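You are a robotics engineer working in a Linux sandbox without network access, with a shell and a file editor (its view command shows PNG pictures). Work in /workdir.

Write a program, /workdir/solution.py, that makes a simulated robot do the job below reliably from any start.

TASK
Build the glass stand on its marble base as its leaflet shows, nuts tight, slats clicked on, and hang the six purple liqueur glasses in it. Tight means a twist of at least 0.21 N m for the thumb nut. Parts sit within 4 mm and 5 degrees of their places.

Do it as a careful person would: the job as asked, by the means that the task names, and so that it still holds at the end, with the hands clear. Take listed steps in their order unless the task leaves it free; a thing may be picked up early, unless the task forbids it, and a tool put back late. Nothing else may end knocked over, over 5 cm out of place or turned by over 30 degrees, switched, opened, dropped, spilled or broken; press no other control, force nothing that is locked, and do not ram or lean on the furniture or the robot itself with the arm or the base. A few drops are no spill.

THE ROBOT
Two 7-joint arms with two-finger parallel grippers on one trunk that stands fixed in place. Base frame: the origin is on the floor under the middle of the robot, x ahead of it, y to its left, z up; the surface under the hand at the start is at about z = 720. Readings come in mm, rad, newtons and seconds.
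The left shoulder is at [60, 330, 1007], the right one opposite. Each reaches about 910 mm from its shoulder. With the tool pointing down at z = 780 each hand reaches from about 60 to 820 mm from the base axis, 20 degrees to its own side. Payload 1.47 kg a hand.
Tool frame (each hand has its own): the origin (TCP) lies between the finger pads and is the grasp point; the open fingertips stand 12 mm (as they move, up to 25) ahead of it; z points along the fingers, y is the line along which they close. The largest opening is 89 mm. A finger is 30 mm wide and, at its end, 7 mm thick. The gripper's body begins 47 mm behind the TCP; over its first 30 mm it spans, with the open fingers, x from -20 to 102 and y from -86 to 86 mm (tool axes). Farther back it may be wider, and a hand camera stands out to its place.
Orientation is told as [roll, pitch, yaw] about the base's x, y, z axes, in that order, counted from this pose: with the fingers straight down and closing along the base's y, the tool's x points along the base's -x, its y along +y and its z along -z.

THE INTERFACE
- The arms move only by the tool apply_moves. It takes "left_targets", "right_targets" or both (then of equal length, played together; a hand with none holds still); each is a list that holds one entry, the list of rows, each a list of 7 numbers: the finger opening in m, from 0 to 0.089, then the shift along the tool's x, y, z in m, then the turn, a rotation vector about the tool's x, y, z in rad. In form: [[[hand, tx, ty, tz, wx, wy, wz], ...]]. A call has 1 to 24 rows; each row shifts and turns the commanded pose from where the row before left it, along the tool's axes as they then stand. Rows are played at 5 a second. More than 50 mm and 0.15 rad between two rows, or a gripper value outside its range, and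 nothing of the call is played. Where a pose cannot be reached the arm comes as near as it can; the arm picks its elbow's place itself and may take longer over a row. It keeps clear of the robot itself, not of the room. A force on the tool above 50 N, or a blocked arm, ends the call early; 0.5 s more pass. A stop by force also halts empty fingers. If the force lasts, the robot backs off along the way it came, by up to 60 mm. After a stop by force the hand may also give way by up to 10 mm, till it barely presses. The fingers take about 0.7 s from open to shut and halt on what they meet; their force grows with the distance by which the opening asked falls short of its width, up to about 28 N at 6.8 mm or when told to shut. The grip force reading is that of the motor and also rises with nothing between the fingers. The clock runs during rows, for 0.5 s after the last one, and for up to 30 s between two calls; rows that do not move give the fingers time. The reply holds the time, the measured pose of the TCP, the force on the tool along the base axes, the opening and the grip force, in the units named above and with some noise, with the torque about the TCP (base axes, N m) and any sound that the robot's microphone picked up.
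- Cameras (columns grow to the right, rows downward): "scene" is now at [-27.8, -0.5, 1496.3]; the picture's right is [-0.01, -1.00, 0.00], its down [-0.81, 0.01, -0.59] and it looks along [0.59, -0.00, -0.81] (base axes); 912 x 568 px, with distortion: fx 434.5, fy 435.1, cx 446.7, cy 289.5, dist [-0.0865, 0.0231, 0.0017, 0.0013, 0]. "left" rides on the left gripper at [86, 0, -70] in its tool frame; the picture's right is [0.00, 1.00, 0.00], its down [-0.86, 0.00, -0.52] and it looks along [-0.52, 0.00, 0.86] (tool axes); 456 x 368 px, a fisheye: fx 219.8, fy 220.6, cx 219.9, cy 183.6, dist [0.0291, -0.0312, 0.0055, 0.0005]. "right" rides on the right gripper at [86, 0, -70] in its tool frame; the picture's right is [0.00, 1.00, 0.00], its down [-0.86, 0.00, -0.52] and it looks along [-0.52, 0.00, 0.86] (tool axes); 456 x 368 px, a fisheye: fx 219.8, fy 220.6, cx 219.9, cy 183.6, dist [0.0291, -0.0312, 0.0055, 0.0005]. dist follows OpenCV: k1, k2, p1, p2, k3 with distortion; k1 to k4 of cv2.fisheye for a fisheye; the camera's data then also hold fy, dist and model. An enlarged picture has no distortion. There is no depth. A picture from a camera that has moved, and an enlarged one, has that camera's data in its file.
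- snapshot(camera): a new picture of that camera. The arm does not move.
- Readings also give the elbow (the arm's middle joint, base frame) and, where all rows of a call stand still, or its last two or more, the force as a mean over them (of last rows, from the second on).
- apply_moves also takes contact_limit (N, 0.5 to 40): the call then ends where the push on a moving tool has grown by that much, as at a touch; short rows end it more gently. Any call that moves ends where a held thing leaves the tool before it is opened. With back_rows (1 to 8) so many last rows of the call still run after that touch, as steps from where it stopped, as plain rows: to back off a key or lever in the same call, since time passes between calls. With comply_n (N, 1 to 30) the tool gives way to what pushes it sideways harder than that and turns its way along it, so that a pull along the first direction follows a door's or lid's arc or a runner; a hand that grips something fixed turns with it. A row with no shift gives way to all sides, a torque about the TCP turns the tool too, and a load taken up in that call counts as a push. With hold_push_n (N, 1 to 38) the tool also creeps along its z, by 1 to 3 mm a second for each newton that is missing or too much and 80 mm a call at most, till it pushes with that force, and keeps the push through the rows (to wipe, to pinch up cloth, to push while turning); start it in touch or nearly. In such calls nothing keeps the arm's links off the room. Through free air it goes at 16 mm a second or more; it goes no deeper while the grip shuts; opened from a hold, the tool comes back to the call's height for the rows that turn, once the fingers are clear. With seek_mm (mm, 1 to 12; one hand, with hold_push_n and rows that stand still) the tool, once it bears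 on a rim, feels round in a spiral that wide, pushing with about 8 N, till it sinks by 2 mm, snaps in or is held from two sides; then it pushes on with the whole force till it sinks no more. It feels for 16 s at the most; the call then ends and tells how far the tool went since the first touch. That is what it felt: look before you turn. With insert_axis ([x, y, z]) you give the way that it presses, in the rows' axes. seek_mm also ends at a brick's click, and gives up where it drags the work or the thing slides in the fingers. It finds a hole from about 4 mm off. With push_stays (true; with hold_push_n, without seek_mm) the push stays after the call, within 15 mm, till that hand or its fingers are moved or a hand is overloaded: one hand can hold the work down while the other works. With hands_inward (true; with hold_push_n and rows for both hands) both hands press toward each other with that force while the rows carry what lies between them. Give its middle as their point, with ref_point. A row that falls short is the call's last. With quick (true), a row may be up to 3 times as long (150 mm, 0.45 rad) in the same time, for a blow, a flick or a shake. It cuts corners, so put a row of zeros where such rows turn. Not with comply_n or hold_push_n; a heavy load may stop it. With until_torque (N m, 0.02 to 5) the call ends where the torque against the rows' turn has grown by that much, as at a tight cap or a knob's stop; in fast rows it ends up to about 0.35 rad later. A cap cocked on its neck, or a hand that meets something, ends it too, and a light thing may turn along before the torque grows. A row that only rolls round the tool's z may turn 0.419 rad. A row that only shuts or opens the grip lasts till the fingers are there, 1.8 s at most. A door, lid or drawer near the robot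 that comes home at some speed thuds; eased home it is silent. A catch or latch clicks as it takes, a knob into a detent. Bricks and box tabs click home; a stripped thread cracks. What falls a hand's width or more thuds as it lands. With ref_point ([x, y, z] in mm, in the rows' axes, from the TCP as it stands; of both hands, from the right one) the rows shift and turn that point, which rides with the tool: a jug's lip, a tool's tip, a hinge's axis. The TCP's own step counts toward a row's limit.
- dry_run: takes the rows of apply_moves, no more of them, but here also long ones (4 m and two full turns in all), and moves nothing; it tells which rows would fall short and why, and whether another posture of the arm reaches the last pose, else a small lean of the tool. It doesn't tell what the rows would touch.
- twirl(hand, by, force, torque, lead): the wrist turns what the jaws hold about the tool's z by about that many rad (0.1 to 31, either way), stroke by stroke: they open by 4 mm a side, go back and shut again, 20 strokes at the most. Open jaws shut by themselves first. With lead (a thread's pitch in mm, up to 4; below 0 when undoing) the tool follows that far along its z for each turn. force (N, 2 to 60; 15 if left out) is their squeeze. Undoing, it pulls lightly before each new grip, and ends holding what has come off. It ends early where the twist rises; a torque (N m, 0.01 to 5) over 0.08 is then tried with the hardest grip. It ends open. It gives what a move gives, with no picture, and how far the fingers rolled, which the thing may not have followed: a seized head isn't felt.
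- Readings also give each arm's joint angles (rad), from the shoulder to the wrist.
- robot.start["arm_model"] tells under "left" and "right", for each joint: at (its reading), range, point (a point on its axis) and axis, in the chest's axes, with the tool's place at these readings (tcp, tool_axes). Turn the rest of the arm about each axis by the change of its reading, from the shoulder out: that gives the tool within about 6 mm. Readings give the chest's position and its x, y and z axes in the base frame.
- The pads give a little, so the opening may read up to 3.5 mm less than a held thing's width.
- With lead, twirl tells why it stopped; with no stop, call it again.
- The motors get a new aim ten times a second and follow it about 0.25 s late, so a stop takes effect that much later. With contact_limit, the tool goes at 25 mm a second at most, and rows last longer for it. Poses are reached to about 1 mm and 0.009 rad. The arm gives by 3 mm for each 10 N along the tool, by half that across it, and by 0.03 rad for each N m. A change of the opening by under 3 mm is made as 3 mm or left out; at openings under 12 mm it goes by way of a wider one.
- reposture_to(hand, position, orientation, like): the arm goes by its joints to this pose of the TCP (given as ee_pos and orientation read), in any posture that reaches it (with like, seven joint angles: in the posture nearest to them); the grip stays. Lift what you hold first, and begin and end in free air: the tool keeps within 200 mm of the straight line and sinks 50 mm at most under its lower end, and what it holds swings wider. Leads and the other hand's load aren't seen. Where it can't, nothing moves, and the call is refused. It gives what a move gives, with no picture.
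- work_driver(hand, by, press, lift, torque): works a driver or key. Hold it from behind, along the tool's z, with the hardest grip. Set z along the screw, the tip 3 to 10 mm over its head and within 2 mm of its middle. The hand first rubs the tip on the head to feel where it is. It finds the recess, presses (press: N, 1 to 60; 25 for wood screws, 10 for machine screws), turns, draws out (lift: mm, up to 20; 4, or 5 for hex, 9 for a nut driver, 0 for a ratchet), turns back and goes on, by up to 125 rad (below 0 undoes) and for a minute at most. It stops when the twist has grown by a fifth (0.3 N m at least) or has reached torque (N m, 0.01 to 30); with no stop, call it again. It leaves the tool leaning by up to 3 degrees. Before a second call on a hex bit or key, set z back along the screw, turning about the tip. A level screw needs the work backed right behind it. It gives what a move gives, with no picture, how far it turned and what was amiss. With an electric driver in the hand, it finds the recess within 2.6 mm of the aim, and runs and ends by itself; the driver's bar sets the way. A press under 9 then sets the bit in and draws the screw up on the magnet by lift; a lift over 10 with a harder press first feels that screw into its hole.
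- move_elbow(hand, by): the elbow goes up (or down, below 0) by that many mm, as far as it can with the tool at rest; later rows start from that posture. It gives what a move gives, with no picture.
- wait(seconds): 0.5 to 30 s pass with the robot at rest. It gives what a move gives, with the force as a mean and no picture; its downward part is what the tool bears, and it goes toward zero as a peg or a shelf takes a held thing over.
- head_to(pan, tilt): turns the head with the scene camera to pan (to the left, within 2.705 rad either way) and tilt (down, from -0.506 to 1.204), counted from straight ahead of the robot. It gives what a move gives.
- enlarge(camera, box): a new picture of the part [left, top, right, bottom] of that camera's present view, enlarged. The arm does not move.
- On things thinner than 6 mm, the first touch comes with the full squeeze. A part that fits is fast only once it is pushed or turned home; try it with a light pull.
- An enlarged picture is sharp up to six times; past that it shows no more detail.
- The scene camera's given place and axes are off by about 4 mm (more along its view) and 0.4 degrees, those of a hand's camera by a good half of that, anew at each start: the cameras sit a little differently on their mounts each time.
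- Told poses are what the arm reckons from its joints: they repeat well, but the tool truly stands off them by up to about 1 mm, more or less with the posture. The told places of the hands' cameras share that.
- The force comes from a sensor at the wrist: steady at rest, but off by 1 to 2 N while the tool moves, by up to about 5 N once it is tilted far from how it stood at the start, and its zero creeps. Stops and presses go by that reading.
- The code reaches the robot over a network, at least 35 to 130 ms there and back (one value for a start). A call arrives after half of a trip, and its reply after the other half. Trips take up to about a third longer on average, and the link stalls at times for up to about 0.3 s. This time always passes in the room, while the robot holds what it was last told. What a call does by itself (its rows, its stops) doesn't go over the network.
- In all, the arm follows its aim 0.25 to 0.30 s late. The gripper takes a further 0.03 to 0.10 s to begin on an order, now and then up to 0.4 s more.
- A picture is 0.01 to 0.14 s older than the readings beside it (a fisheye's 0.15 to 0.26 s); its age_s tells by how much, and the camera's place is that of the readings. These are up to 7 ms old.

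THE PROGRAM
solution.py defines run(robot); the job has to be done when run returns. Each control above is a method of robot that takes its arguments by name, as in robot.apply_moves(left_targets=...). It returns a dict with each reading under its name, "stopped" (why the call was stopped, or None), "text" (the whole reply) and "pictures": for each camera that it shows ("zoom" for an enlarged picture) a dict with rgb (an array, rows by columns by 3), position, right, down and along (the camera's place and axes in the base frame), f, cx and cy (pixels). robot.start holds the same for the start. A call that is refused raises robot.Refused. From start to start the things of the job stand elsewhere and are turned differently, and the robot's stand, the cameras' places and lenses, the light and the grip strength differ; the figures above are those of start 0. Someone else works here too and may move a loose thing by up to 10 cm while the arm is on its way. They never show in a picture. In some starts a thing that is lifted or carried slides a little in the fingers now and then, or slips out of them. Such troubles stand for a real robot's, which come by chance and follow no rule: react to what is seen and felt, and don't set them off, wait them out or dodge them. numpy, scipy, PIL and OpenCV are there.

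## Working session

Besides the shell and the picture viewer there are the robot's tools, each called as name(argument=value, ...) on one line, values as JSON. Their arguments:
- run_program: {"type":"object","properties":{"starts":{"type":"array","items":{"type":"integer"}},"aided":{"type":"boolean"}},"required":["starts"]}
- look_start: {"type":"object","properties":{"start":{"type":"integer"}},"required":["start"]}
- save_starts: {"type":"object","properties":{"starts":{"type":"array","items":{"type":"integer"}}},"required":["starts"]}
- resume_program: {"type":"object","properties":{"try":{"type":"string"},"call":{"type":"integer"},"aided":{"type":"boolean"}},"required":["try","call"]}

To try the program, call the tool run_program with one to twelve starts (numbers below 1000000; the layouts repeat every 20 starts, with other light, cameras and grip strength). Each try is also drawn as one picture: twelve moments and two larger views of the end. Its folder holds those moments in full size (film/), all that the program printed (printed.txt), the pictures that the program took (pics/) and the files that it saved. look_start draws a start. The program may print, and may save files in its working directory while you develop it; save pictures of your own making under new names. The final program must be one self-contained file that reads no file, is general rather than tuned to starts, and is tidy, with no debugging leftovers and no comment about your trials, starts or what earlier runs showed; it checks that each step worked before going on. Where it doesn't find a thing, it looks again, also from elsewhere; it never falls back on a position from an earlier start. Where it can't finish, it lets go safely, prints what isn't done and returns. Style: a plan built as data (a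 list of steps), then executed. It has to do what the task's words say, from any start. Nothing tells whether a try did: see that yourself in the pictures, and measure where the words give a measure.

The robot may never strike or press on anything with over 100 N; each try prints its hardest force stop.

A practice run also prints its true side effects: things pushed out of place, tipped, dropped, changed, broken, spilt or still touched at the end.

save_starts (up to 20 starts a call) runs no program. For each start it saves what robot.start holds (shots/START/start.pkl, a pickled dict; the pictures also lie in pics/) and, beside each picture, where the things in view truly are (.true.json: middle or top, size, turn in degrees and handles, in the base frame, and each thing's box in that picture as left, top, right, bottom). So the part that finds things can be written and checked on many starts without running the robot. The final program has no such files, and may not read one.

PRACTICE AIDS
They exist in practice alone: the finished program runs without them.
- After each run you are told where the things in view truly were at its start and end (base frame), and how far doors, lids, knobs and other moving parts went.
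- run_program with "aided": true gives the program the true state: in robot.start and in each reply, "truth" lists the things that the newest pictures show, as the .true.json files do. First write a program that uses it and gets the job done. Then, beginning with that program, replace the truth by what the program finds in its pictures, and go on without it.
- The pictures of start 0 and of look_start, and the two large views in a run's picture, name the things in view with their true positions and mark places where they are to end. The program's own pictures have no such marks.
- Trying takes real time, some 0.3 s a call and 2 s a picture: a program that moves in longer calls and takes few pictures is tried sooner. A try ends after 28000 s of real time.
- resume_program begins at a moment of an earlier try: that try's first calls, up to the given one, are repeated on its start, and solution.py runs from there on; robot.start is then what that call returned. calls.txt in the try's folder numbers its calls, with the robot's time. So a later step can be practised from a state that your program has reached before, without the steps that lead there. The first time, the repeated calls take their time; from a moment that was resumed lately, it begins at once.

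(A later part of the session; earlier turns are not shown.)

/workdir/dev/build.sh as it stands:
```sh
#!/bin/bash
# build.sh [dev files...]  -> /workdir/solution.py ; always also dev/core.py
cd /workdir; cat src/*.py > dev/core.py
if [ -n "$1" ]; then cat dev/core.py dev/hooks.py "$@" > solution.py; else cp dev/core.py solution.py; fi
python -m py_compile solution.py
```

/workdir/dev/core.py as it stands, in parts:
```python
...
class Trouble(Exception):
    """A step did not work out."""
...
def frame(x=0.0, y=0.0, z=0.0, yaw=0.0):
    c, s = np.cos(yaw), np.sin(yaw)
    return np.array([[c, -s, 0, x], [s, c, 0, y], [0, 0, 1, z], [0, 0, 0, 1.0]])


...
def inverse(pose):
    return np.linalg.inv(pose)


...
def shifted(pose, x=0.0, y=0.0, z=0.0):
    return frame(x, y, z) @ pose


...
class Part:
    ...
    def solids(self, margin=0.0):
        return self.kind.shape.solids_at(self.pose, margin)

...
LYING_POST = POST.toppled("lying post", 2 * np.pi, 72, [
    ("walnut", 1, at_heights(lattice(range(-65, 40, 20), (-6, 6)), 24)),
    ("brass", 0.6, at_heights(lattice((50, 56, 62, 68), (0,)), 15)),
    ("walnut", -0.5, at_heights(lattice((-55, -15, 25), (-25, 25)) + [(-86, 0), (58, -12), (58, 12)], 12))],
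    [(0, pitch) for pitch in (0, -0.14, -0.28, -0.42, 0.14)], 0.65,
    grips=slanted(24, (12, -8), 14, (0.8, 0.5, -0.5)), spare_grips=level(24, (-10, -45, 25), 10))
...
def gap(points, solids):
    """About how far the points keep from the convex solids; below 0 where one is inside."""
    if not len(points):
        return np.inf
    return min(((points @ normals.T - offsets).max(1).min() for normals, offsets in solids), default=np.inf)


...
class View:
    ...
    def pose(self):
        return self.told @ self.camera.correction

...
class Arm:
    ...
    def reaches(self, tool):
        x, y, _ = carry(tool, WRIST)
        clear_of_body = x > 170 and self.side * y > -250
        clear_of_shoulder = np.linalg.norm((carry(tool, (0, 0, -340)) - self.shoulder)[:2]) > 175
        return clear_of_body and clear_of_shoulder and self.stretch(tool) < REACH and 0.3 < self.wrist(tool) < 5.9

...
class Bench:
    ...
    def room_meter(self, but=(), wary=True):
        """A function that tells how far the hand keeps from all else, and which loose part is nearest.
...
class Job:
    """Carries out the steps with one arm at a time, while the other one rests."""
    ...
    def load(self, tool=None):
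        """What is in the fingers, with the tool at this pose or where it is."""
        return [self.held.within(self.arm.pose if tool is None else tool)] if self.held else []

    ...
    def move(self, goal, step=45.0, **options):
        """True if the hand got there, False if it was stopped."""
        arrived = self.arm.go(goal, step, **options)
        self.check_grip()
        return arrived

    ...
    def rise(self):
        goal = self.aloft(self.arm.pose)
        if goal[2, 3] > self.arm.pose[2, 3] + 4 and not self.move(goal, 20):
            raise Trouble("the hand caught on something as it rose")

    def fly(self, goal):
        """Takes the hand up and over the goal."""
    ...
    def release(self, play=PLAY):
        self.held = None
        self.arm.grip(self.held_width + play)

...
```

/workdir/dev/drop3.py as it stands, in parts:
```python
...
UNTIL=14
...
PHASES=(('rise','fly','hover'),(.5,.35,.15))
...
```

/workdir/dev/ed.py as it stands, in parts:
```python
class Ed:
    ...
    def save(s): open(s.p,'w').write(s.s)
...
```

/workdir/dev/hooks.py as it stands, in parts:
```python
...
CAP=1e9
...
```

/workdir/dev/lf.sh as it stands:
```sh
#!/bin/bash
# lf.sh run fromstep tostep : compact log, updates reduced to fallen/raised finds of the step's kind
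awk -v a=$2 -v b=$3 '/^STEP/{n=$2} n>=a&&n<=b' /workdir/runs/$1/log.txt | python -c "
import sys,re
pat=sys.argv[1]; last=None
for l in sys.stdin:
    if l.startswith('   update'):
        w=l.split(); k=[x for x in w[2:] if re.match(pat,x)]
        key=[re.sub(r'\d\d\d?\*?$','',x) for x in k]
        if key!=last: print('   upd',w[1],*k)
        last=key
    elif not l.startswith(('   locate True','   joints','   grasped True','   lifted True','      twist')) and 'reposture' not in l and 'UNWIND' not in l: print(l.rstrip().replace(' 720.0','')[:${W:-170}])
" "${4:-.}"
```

run_program(starts=[343])

```text
start 343: the program ran to its end; ended at 111 s after 45 calls; force stops 0; side effects: none; picture: runs/047_start343/film.png
truly, at the start (base frame, mm): 
truly, at the end (base frame, mm): 
before [-0.01  0.73  0.99  1.45  2.   -1.65 -3.06]
J [ 1.71  0.06 -1.46  1.94  0.06  1.2  -0.79]
J [ 0.9  -1.17 -0.82  2.31 -0.76  1.77 -1.52]
before [ 0.57  0.73 -1.01  1.48 -1.98 -1.65  3.06]
J [-0.69  0.01  0.97  1.95  0.    1.18  0.76]
J [-0.47 -0.58 -0.03  2.38 -0.02  1.34 -2.33]
before [-0.1   0.62  0.13  1.24 -2.62 -1.43  2.02]
J [-0.65  0.01  0.93  1.94 -0.01  1.19 -0.73]
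J [-0.7  -0.59  0.15  2.39  0.08  1.35 -2.43]
before [ 0.46  0.62  0.19  1.26  2.46 -1.49 -1.9 ]
J [-0.88  0.02  1.16  1.94 -0.02  1.2   0.78]
J [-0.57 -0.58  0.04  2.39  0.03  1.34 -2.38]
```

```bash
cd /workdir; cat > dev/cfg.py <<'EOF'
class _Once(dict):
    def get(s,k,d=0): return 0 if _DROPS else dict.get(s,k,d)
_DROPS=[]
_pr=print
def print(*a,**k):
    if a[0]=='DROP': _DROPS.append(1)
    _pr(*a,**k)
CHANCE=_Once(post=.7); PHASES=(('rise','fly','hover'),(.9,.1,.0)); UNTIL=5; CAP=3600
# once, lay the lying post against the slab
_fp=Job.free_place; _W=[]
def _free(job,keep_off,arms):
    b=job.bench
    if job.held.kind is LYING_POST and not _W and _os.environ.get('WEDGE',WEDGE):
        room=b.room_meter()
        for side,x,yaw in product((1,-1),(-40,20,-80),(0,np.pi)):
            place=Part(LYING_POST,b.stand@frame(x,side*84,0,yaw)); tool=place.pose@inverse(job.held.pose)
            if job.arm.reaches(tool) and room(shifted(tool,z=25),33)[0]>6 and min(gap(place.cloud,p.solids()) for p in b.loose)>6:
                _W.append(1); job.fly(tool); job.move(shifted(tool,z=25),15,contact_limit=4); job.move(tool,3,contact_limit=3); job.release(); job.rise()
                raise Trouble('WEDGED')
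    return _fp(job,keep_off,arms)
Job.free_place=_free
WEDGE=True
EOF
dev/build.sh dev/drop3.py dev/cfg.py
```

```text
(no output)
```

run_program(starts=[338,343,345,347,350,353])

```text
start 338: the program ran to its end; ended at 610 s after 252 calls; force stops 0; side effects: none; picture: runs/048_start338/film.png
truly, at the start (base frame, mm): 
truly, at the end (base frame, mm): 
DROP post rise at [489. 226. 886.] stand [ 40. 250. 166.]
Trying to stand the far post in its socket: the post slipped out of the fingers.
END call 252 t 610 real 1052

start 343: the program ran to its end; ended at 494 s after 219 calls; force stops 0; side effects: none; picture: runs/048_start343/film.png
truly, at the start (base frame, mm): 
truly, at the end (base frame, mm): 
DROP post rise at [554. 227. 904.] stand [ 90. 265. 184.]
Trying to stand the far post in its socket: the post slipped out of the fingers.
The arm finds no room here to change its posture.
The arm finds no room here to change its posture.
END call 219 t 494 real 815

start 345: the program ran to its end; ended at 1479 s after 396 calls; force stops 0; side effects: none; picture: runs/048_start345/film.png
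truly, at the start (base frame, mm): 
truly, at the end (base frame, mm): 
DROP post rise at [535. 281. 906.] stand [-16. 296. 186.]
Trying to stand the far post in its socket: the post slipped out of the fingers.
Trying to stand the near post in its socket: no loose post is to be seen.
Trying to stand the near post in its socket: no loose post is to be seen.
Trying to stand the near post in its socket: no loose post is to be seen.
Trying to stand the near post in its socket: no loose post is to be seen.
Trying to stand the near post in its socket: no loose post is to be seen.
FAILED could not stand the near post in its socket

start 347: the program ran to its end; ended at 741 s after 280 calls; force stops 0; side effects: none; picture: runs/048_start347/film.png
truly, at the start (base frame, mm): 
truly, at the end (base frame, mm): 
DROP post rise at [484. 213. 904.] stand [  3. 274. 184.]
Trying to stand the near post in its socket: the post slipped out of the fingers.
Trying to stand the near post in its socket: WEDGED.
END call 280 t 740 real 1247

start 350: the program ran to its end; ended at 676 s after 268 calls; force stops 0; side effects: none; picture: runs/048_start350/film.png
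truly, at the start (base frame, mm): 
truly, at the end (base frame, mm): 
DROP post fly at [582. 153. 905.] stand [ 69. 189. 185.]
Trying to stand the far post in its socket: the post slipped out of the fingers.
END call 268 t 676 real 1097

start 353: the program ran to its end; ended at 492 s after 221 calls; force stops 0; side effects: none; picture: runs/048_start353/film.png
truly, at the start (base frame, mm): 
truly, at the end (base frame, mm): 
DROP post rise at [656. 360. 904.] stand [160. 245. 184.]
Trying to stand the far post in its socket: the post slipped out of the fingers.
END call 221 t 492 real 838
```

```bash
cd /workdir; mkdir -p data/src048; cp src/*.py data/src048/; grep -A14 WEDGED runs/048_start347/log.txt | grep -E 'grasp|cont=|hold' | cut -c1-150; W=140 dev/lf.sh 048_start345 3 4 'lp' | grep -E 'upd|SEARCH|grasp|ASIDE' | head -12; grep REFUSED runs/048_start343/log.txt | cut -c1-200; python - <<'EOF'
from PIL import Image
import glob,json
fs=[f for f in sorted(glob.glob('/workdir/runs/048_start345/pics/*_zoom.png')) if json.load(open(f[:-3]+'json'))['position'][2]>1400]
Image.open(fs[-1]).save('/tmp/m.png')
EOF
```

```text
   grasp right lying post (440.0 -145.9|-.014) tool (433.6 -145.8 766.1|-.001 -0.100 -.014) room 10.0 play 9 wrist 0.47
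   grasped True w 24.1
   upd d10
   grasp left post (535.4 280.4|0.412) tool (535.4 280.4 829.8|0 0 0.412) room 21.6 play 9 wrist 0.52
   grasp left post (604.4 274.9|-0.265) tool (604.4 274.9 829.8|0 0 1.306) room 58.1 play 9 wrist 1.41
   SEARCH post
   SEARCH post
   SEARCH post
   SEARCH post
   SEARCH post
      #169 REFUSED reposture_to it found no way there; nothing moved [0.051299992165025385, 0.0, 0.0, 1.782, 0.0, 1.0, -1.5193317831355824] [519.2, -306.4, 1090.2]
      #171 REFUSED reposture_to it found no way there; nothing moved [-5.864128144025555e-05, 0.0, 0.0, 1.861, 0.0, 1.0, -2.447663794923317] [469.3, -330.0, 1097.2]
```

View /tmp/m.png

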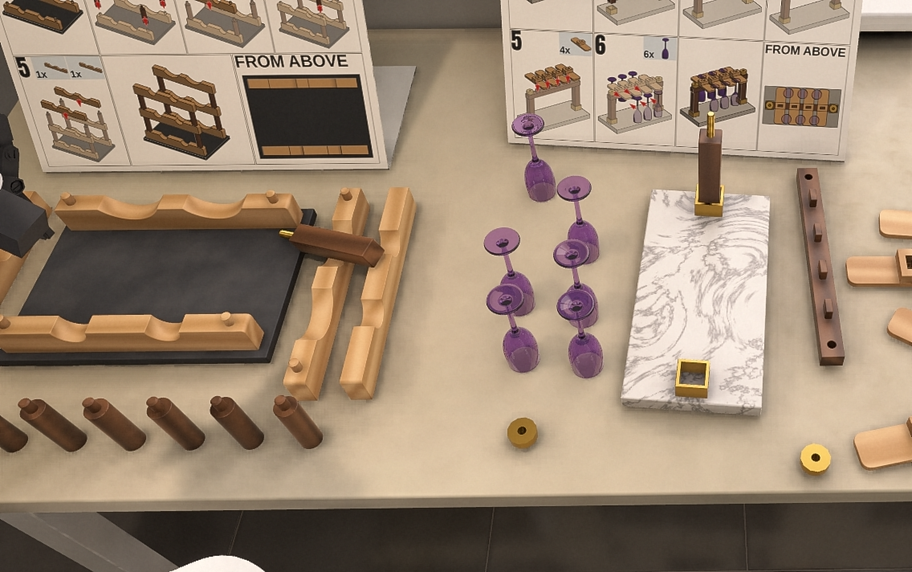

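```bash
cd /workdir; dev/build.sh; wc -l solution.py; grep -n -i -E 'open\(|dbg|todo|start [0-9]|pickle' solution.py; awk 'length>120' solution.py; python -m pyflakes solution.py 2>&1 | head
```

```text
1884 solution.py
python3.13: No module named pyflakes
```

run_program(starts=[1000,1001,1002,1003,1004,1005,1006,1007,1008,1009,1010,1011])

```text
start 1000: the program ran to its end; ended at 1195 s after 767 calls; force stops 0; side effects: none; picture: runs/049_start1000/film.png
truly, at the start (base frame, mm): 
truly, at the end (base frame, mm): marble base middle [547.0, -11.0, 740.0], turned -87.0 degrees; square post middle [664.0, -6.0, 811.0], turned -179.0 degrees; square post middle [429.0, -17.0, 811.0], turned -179.0 degrees; cross beam middle [547.0, -12.0, 868.0], turned -87.0 degrees; purple liqueur glass middle [602.0, -57.0, 826.0], turned -19.0 degrees; purple liqueur glass middle [497.0, -62.0, 826.0], turned 2.0 degrees; purple liqueur glass middle [550.0, -61.0, 826.0], turned 64.0 degrees; purple liqueur glass middle [545.0, 36.0, 826.0], turned 51.0 degrees; purple liqueur glass middle [493.0, 34.0, 826.0], turned 93.0 degrees; purple liqueur glass middle [598.0, 38.0, 826.0], turned 48.0 degrees; thumb nut middle [664.0, -6.0, 877.0], turned 99.0 degrees; thumb nut middle [429.0, -17.0, 877.0], turned 128.0 degrees; hanger slat middle [521.0, -13.0, 881.0], turned 93.0 degrees; hanger slat middle [573.0, -11.0, 881.0], turned -87.0 degrees; hanger slat middle [625.0, -8.0, 881.0], turned 93.0 degrees; hanger slat middle [469.0, -16.0, 881.0], turned -88.0 degrees
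The stand is built and the six glasses hang in it.

start 1001: the program ran to its end; ended at 1117 s after 751 calls; force stops 0; side effects: none; picture: runs/049_start1001/film.png
truly, at the start (base frame, mm): 
truly, at the end (base frame, mm): marble base middle [380.0, 68.0, 740.0], turned -88.0 degrees; square post middle [498.0, 72.0, 811.0], turned -90.0 degrees; square post middle [262.0, 63.0, 811.0], turned -180.0 degrees; cross beam middle [381.0, 67.0, 868.0], turned -88.0 degrees; purple liqueur glass middle [379.0, 114.0, 826.0], turned 47.0 degrees; purple liqueur glass middle [330.0, 15.0, 826.0], turned 32.0 degrees; purple liqueur glass middle [434.0, 22.0, 826.0], turned 62.0 degrees; purple liqueur glass middle [327.0, 114.0, 826.0], turned 68.0 degrees; purple liqueur glass middle [431.0, 117.0, 826.0], turned 32.0 degrees; purple liqueur glass middle [382.0, 19.0, 826.0], turned 62.0 degrees; thumb nut middle [262.0, 63.0, 877.0], turned -83.0 degrees; thumb nut middle [498.0, 72.0, 877.0], turned -23.0 degrees; hanger slat middle [407.0, 68.0, 881.0], turned -88.0 degrees; hanger slat middle [355.0, 66.0, 881.0], turned 92.0 degrees; hanger slat middle [459.0, 70.0, 881.0], turned -88.0 degrees; hanger slat middle [303.0, 64.0, 881.0], turned -88.0 degrees
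The stand is built and the six glasses hang in it.

start 1002: the program ran to its end; ended at 1597 s after 960 calls; force stops 0; side effects: none; picture: runs/049_start1002/film.png
truly, at the start (base frame, mm): 
truly, at the end (base frame, mm): marble base middle [419.0, 69.0, 740.0], turned -90.0 degrees; square post middle [301.0, 69.0, 811.0], turned -2.0 degrees; square post middle [537.0, 70.0, 811.0], turned 179.0 degrees; cross beam middle [419.0, 69.0, 868.0], turned -89.0 degrees; purple liqueur glass middle [471.0, 22.0, 826.0], turned 45.0 degrees; purple liqueur glass middle [419.0, 118.0, 826.0], turned 79.0 degrees; purple liqueur glass middle [367.0, 21.0, 826.0], turned 45.0 degrees; purple liqueur glass middle [420.0, 19.0, 826.0], turned 67.0 degrees; purple liqueur glass middle [471.0, 118.0, 826.0], turned 46.0 degrees; purple liqueur glass middle [368.0, 117.0, 826.0], turned 69.0 degrees; thumb nut middle [301.0, 69.0, 877.0], turned 155.0 degrees; thumb nut middle [537.0, 70.0, 877.0], turned 155.0 degrees; hanger slat middle [497.0, 70.0, 881.0], turned -90.0 degrees; hanger slat middle [341.0, 69.0, 881.0], turned -90.0 degrees; hanger slat middle [393.0, 69.0, 881.0], turned -90.0 degrees; hanger slat middle [445.0, 70.0, 881.0], turned -90.0 degrees
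Trying to stand the near post in its socket: the post slipped out of the fingers.
The stand is built and the six glasses hang in it.

start 1003: the program ran to its end; ended at 1224 s after 809 calls; force stops 0; side effects: none; picture: runs/049_start1003/film.png
truly, at the start (base frame, mm): 
truly, at the end (base frame, mm): marble base middle [466.0, -38.0, 740.0], turned 90.0 degrees; square post middle [348.0, -38.0, 811.0], turned -92.0 degrees; square post middle [584.0, -38.0, 811.0], turned -92.0 degrees; cross beam middle [467.0, -38.0, 868.0], turned -90.0 degrees; purple liqueur glass middle [415.0, -86.0, 826.0], turned 103.0 degrees; purple liqueur glass middle [519.0, -85.0, 826.0], turned 0.0 degrees; purple liqueur glass middle [467.0, -87.0, 826.0], turned -15.0 degrees; purple liqueur glass middle [415.0, 9.0, 826.0], turned 52.0 degrees; purple liqueur glass middle [519.0, 11.0, 826.0], turned 46.0 degrees; purple liqueur glass middle [467.0, 9.0, 826.0], turned 39.0 degrees; thumb nut middle [584.0, -38.0, 877.0], turned -173.0 degrees; thumb nut middle [348.0, -38.0, 877.0], turned -54.0 degrees; hanger slat middle [545.0, -38.0, 881.0], turned -90.0 degrees; hanger slat middle [493.0, -38.0, 881.0], turned -90.0 degrees; hanger slat middle [441.0, -38.0, 881.0], turned -90.0 degrees; hanger slat middle [389.0, -38.0, 881.0], turned -90.0 degrees
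Trying to click on slat 3: the slat slipped out of the fingers.
The stand is built and the six glasses hang in it.

start 1004: the program ran to its end; ended at 1128 s after 776 calls; force stops 0; side effects: none; picture: runs/049_start1004/film.png
truly, at the start (base frame, mm): 
truly, at the end (base frame, mm): marble base middle [462.0, 143.0, 740.0], turned -91.0 degrees; square post middle [580.0, 141.0, 811.0], turned -93.0 degrees; square post middle [344.0, 146.0, 811.0], turned 177.0 degrees; cross beam middle [462.0, 143.0, 868.0], turned -91.0 degrees; purple liqueur glass middle [461.0, 94.0, 826.0], turned -1.0 degrees; purple liqueur glass middle [516.0, 190.0, 826.0], turned -174.0 degrees; purple liqueur glass middle [513.0, 92.0, 826.0], turned 45.0 degrees; purple liqueur glass middle [409.0, 95.0, 826.0], turned 6.0 degrees; purple liqueur glass middle [412.0, 192.0, 826.0], turned 52.0 degrees; purple liqueur glass middle [463.0, 190.0, 826.0], turned 18.0 degrees; thumb nut middle [580.0, 141.0, 877.0], turned -86.0 degrees; thumb nut middle [344.0, 146.0, 877.0], turned -26.0 degrees; hanger slat middle [540.0, 141.0, 881.0], turned 89.0 degrees; hanger slat middle [488.0, 142.0, 881.0], turned -92.0 degrees; hanger slat middle [384.0, 144.0, 881.0], turned -92.0 degrees; hanger slat middle [436.0, 143.0, 881.0], turned -91.0 degrees
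The stand is built and the six glasses hang in it.

start 1005: the program ran to its end; ended at 1074 s after 761 calls; force stops 0; side effects: none; picture: runs/049_start1005/film.png
truly, at the start (base frame, mm): 
truly, at the end (base frame, mm): marble base middle [525.0, -15.0, 740.0], turned -95.0 degrees; square post middle [642.0, -26.0, 811.0], turned -97.0 degrees; square post middle [407.0, -4.0, 811.0], turned 173.0 degrees; cross beam middle [525.0, -16.0, 868.0], turned -95.0 degrees; purple liqueur glass middle [572.0, -69.0, 826.0], turned -7.0 degrees; purple liqueur glass middle [520.0, -63.0, 826.0], turned 19.0 degrees; purple liqueur glass middle [468.0, -60.0, 826.0], turned 16.0 degrees; purple liqueur glass middle [581.0, 28.0, 826.0], turned 82.0 degrees; purple liqueur glass middle [530.0, 32.0, 826.0], turned 53.0 degrees; purple liqueur glass middle [478.0, 37.0, 826.0], turned 59.0 degrees; thumb nut middle [407.0, -4.0, 877.0], turned 30.0 degrees; thumb nut middle [642.0, -26.0, 877.0], turned 91.0 degrees; hanger slat middle [551.0, -18.0, 881.0], turned 85.0 degrees; hanger slat middle [499.0, -14.0, 881.0], turned -95.0 degrees; hanger slat middle [603.0, -23.0, 881.0], turned 84.0 degrees; hanger slat middle [447.0, -9.0, 881.0], turned -95.0 degrees
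The stand is built and the six glasses hang in it.

start 1006: the program ran to its end; ended at 1109 s after 766 calls; force stops 0; side effects: none; picture: runs/049_start1006/film.png
truly, at the start (base frame, mm): 
truly, at the end (base frame, mm): marble base middle [486.0, 33.0, 740.0], turned -90.0 degrees; square post middle [604.0, 33.0, 811.0], turned 178.0 degrees; square post middle [368.0, 34.0, 811.0], turned 178.0 degrees; cross beam middle [487.0, 32.0, 868.0], turned 90.0 degrees; purple liqueur glass middle [434.0, -16.0, 826.0], turned 25.0 degrees; purple liqueur glass middle [487.0, -17.0, 826.0], turned -1.0 degrees; purple liqueur glass middle [539.0, -16.0, 826.0], turned 44.0 degrees; purple liqueur glass middle [538.0, 80.0, 826.0], turned 22.0 degrees; purple liqueur glass middle [435.0, 81.0, 826.0], turned 28.0 degrees; purple liqueur glass middle [487.0, 80.0, 826.0], turned 62.0 degrees; thumb nut middle [604.0, 33.0, 877.0], turned -26.0 degrees; thumb nut middle [368.0, 34.0, 877.0], turned -85.0 degrees; hanger slat middle [461.0, 33.0, 881.0], turned -91.0 degrees; hanger slat middle [565.0, 32.0, 881.0], turned 90.0 degrees; hanger slat middle [513.0, 32.0, 881.0], turned -90.0 degrees; hanger slat middle [409.0, 33.0, 881.0], turned -90.0 degrees
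The stand is built and the six glasses hang in it.

start 1007: the program ran to its end; ended at 1112 s after 775 calls; force stops 0; side effects: none; picture: runs/049_start1007/film.png
truly, at the start (base frame, mm): 
truly, at the end (base frame, mm): marble base middle [481.0, -60.0, 740.0], turned -90.0 degrees; square post middle [599.0, -60.0, 811.0], turned 88.0 degrees; square post middle [363.0, -59.0, 811.0], turned -92.0 degrees; cross beam middle [482.0, -60.0, 868.0], turned -90.0 degrees; purple liqueur glass middle [534.0, -107.0, 826.0], turned -8.0 degrees; purple liqueur glass middle [482.0, -107.0, 826.0], turned -1.0 degrees; purple liqueur glass middle [431.0, -107.0, 826.0], turned 46.0 degrees; purple liqueur glass middle [534.0, -10.0, 826.0], turned 89.0 degrees; purple liqueur glass middle [430.0, -11.0, 826.0], turned 91.0 degrees; purple liqueur glass middle [482.0, -11.0, 826.0], turned 58.0 degrees; thumb nut middle [599.0, -60.0, 877.0], turned -53.0 degrees; thumb nut middle [363.0, -59.0, 877.0], turned 126.0 degrees; hanger slat middle [560.0, -59.0, 881.0], turned -90.0 degrees; hanger slat middle [508.0, -60.0, 881.0], turned 90.0 degrees; hanger slat middle [456.0, -60.0, 881.0], turned 90.0 degrees; hanger slat middle [404.0, -60.0, 881.0], turned 90.0 degrees
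The stand is built and the six glasses hang in it.

start 1008: the program ran to its end; ended at 1094 s after 725 calls; force stops 0; side effects: none; picture: runs/049_start1008/film.png
truly, at the start (base frame, mm): 
truly, at the end (base frame, mm): marble base middle [451.0, 70.0, 740.0], turned -89.0 degrees; square post middle [333.0, 68.0, 811.0], turned -91.0 degrees; square post middle [569.0, 72.0, 811.0], turned 89.0 degrees; cross beam middle [451.0, 70.0, 868.0], turned -89.0 degrees; purple liqueur glass middle [452.0, 20.0, 826.0], turned 15.0 degrees; purple liqueur glass middle [401.0, 21.0, 826.0], turned -21.0 degrees; purple liqueur glass middle [504.0, 23.0, 826.0], turned 1.0 degrees; purple liqueur glass middle [398.0, 117.0, 826.0], turned 52.0 degrees; purple liqueur glass middle [450.0, 117.0, 826.0], turned 50.0 degrees; purple liqueur glass middle [502.0, 119.0, 826.0], turned 46.0 degrees; thumb nut middle [569.0, 72.0, 877.0], turned 127.0 degrees; thumb nut middle [333.0, 68.0, 877.0], turned -21.0 degrees; hanger slat middle [477.0, 70.0, 881.0], turned -89.0 degrees; hanger slat middle [529.0, 71.0, 881.0], turned -89.0 degrees; hanger slat middle [425.0, 69.0, 881.0], turned -89.0 degrees; hanger slat middle [373.0, 68.0, 881.0], turned 91.0 degrees
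The stand is built and the six glasses hang in it.

start 1009: the program ran to its end; ended at 1089 s after 759 calls; force stops 0; side effects: none; picture: runs/049_start1009/film.png
truly, at the start (base frame, mm): 
truly, at the end (base frame, mm): marble base middle [478.0, 14.0, 740.0], turned -90.0 degrees; square post middle [359.0, 13.0, 811.0], turned 179.0 degrees; square post middle [596.0, 15.0, 811.0], turned 179.0 degrees; cross beam middle [478.0, 14.0, 868.0], turned -89.0 degrees; purple liqueur glass middle [531.0, -33.0, 826.0], turned 131.0 degrees; purple liqueur glass middle [478.0, -33.0, 826.0], turned 13.0 degrees; purple liqueur glass middle [426.0, -35.0, 826.0], turned 69.0 degrees; purple liqueur glass middle [528.0, 64.0, 826.0], turned 91.0 degrees; purple liqueur glass middle [477.0, 62.0, 826.0], turned 79.0 degrees; purple liqueur glass middle [424.0, 62.0, 826.0], turned 68.0 degrees; thumb nut middle [359.0, 13.0, 877.0], turned -21.0 degrees; thumb nut middle [596.0, 15.0, 877.0], turned -23.0 degrees; hanger slat middle [400.0, 13.0, 881.0], turned -89.0 degrees; hanger slat middle [556.0, 15.0, 881.0], turned -89.0 degrees; hanger slat middle [452.0, 14.0, 881.0], turned 90.0 degrees; hanger slat middle [504.0, 15.0, 881.0], turned 91.0 degrees
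The stand is built and the six glasses hang in it.

start 1010: the program ran to its end; ended at 1259 s after 839 calls; force stops 0; side effects: none; picture: runs/049_start1010/film.png
truly, at the start (base frame, mm): 
truly, at the end (base frame, mm): marble base middle [519.0, -41.0, 740.0], turned -88.0 degrees; square post middle [400.0, -46.0, 811.0], turned -179.0 degrees; square post middle [637.0, -37.0, 811.0], turned -179.0 degrees; cross beam middle [519.0, -42.0, 868.0], turned 92.0 degrees; purple liqueur glass middle [573.0, -85.0, 826.0], turned -8.0 degrees; purple liqueur glass middle [521.0, -90.0, 826.0], turned 52.0 degrees; purple liqueur glass middle [469.0, -91.0, 826.0], turned 74.0 degrees; purple liqueur glass middle [465.0, 3.0, 826.0], turned 69.0 degrees; purple liqueur glass middle [517.0, 6.0, 826.0], turned 63.0 degrees; purple liqueur glass middle [568.0, 8.0, 826.0], turned 69.0 degrees; thumb nut middle [637.0, -37.0, 877.0], turned -111.0 degrees; thumb nut middle [400.0, -46.0, 877.0], turned 160.0 degrees; hanger slat middle [493.0, -43.0, 881.0], turned -88.0 degrees; hanger slat middle [597.0, -39.0, 881.0], turned 92.0 degrees; hanger slat middle [545.0, -41.0, 881.0], turned 92.0 degrees; hanger slat middle [441.0, -45.0, 881.0], turned 92.0 degrees
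The stand is built and the six glasses hang in it.

start 1011: the program ran to its end; ended at 1242 s after 837 calls; force stops 0; side effects: none; picture: runs/049_start1011/film.png
truly, at the start (base frame, mm): 
truly, at the end (base frame, mm): marble base middle [448.0, 130.0, 740.0], turned -95.0 degrees; square post middle [331.0, 140.0, 811.0], turned 174.0 degrees; square post middle [566.0, 120.0, 811.0], turned 174.0 degrees; cross beam middle [448.0, 130.0, 868.0], turned -95.0 degrees; purple liqueur glass middle [496.0, 77.0, 826.0], turned -5.0 degrees; purple liqueur glass middle [393.0, 86.0, 826.0], turned -7.0 degrees; purple liqueur glass middle [445.0, 82.0, 826.0], turned 8.0 degrees; purple liqueur glass middle [504.0, 173.0, 826.0], turned -139.0 degrees; purple liqueur glass middle [453.0, 176.0, 826.0], turned -117.0 degrees; purple liqueur glass middle [400.0, 182.0, 826.0], turned 26.0 degrees; thumb nut middle [331.0, 140.0, 877.0], turned 120.0 degrees; thumb nut middle [566.0, 120.0, 877.0], turned 32.0 degrees; hanger slat middle [423.0, 132.0, 881.0], turned -95.0 degrees; hanger slat middle [526.0, 123.0, 881.0], turned -95.0 degrees; hanger slat middle [474.0, 127.0, 881.0], turned -95.0 degrees; hanger slat middle [371.0, 136.0, 881.0], turned -95.0 degrees
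Trying to stand the near post in its socket: the post does not sit in the fingers as it should.
Trying to click on slat 3: the slat slipped out of the fingers.
The stand is built and the six glasses hang in it.
```

```bash
cd /workdir; ls; ls runs | tail -15; ls runs/049_start1001; wc -l solution.py; cat runs/049_start1001/printed.txt | tail -20
```

```text
__pycache__
data
dev
pics
runs
shots
solution.py
src
start0
view
048_start347
048_start350
048_start353
049_start1000
049_start1001
049_start1002
049_start1003
049_start1004
049_start1005
049_start1006
049_start1007
049_start1008
049_start1009
049_start1010
049_start1011
calls.txt
film
film.png
pics
printed.txt
solution.py
1884 solution.py
The stand is built and the six glasses hang in it.
```

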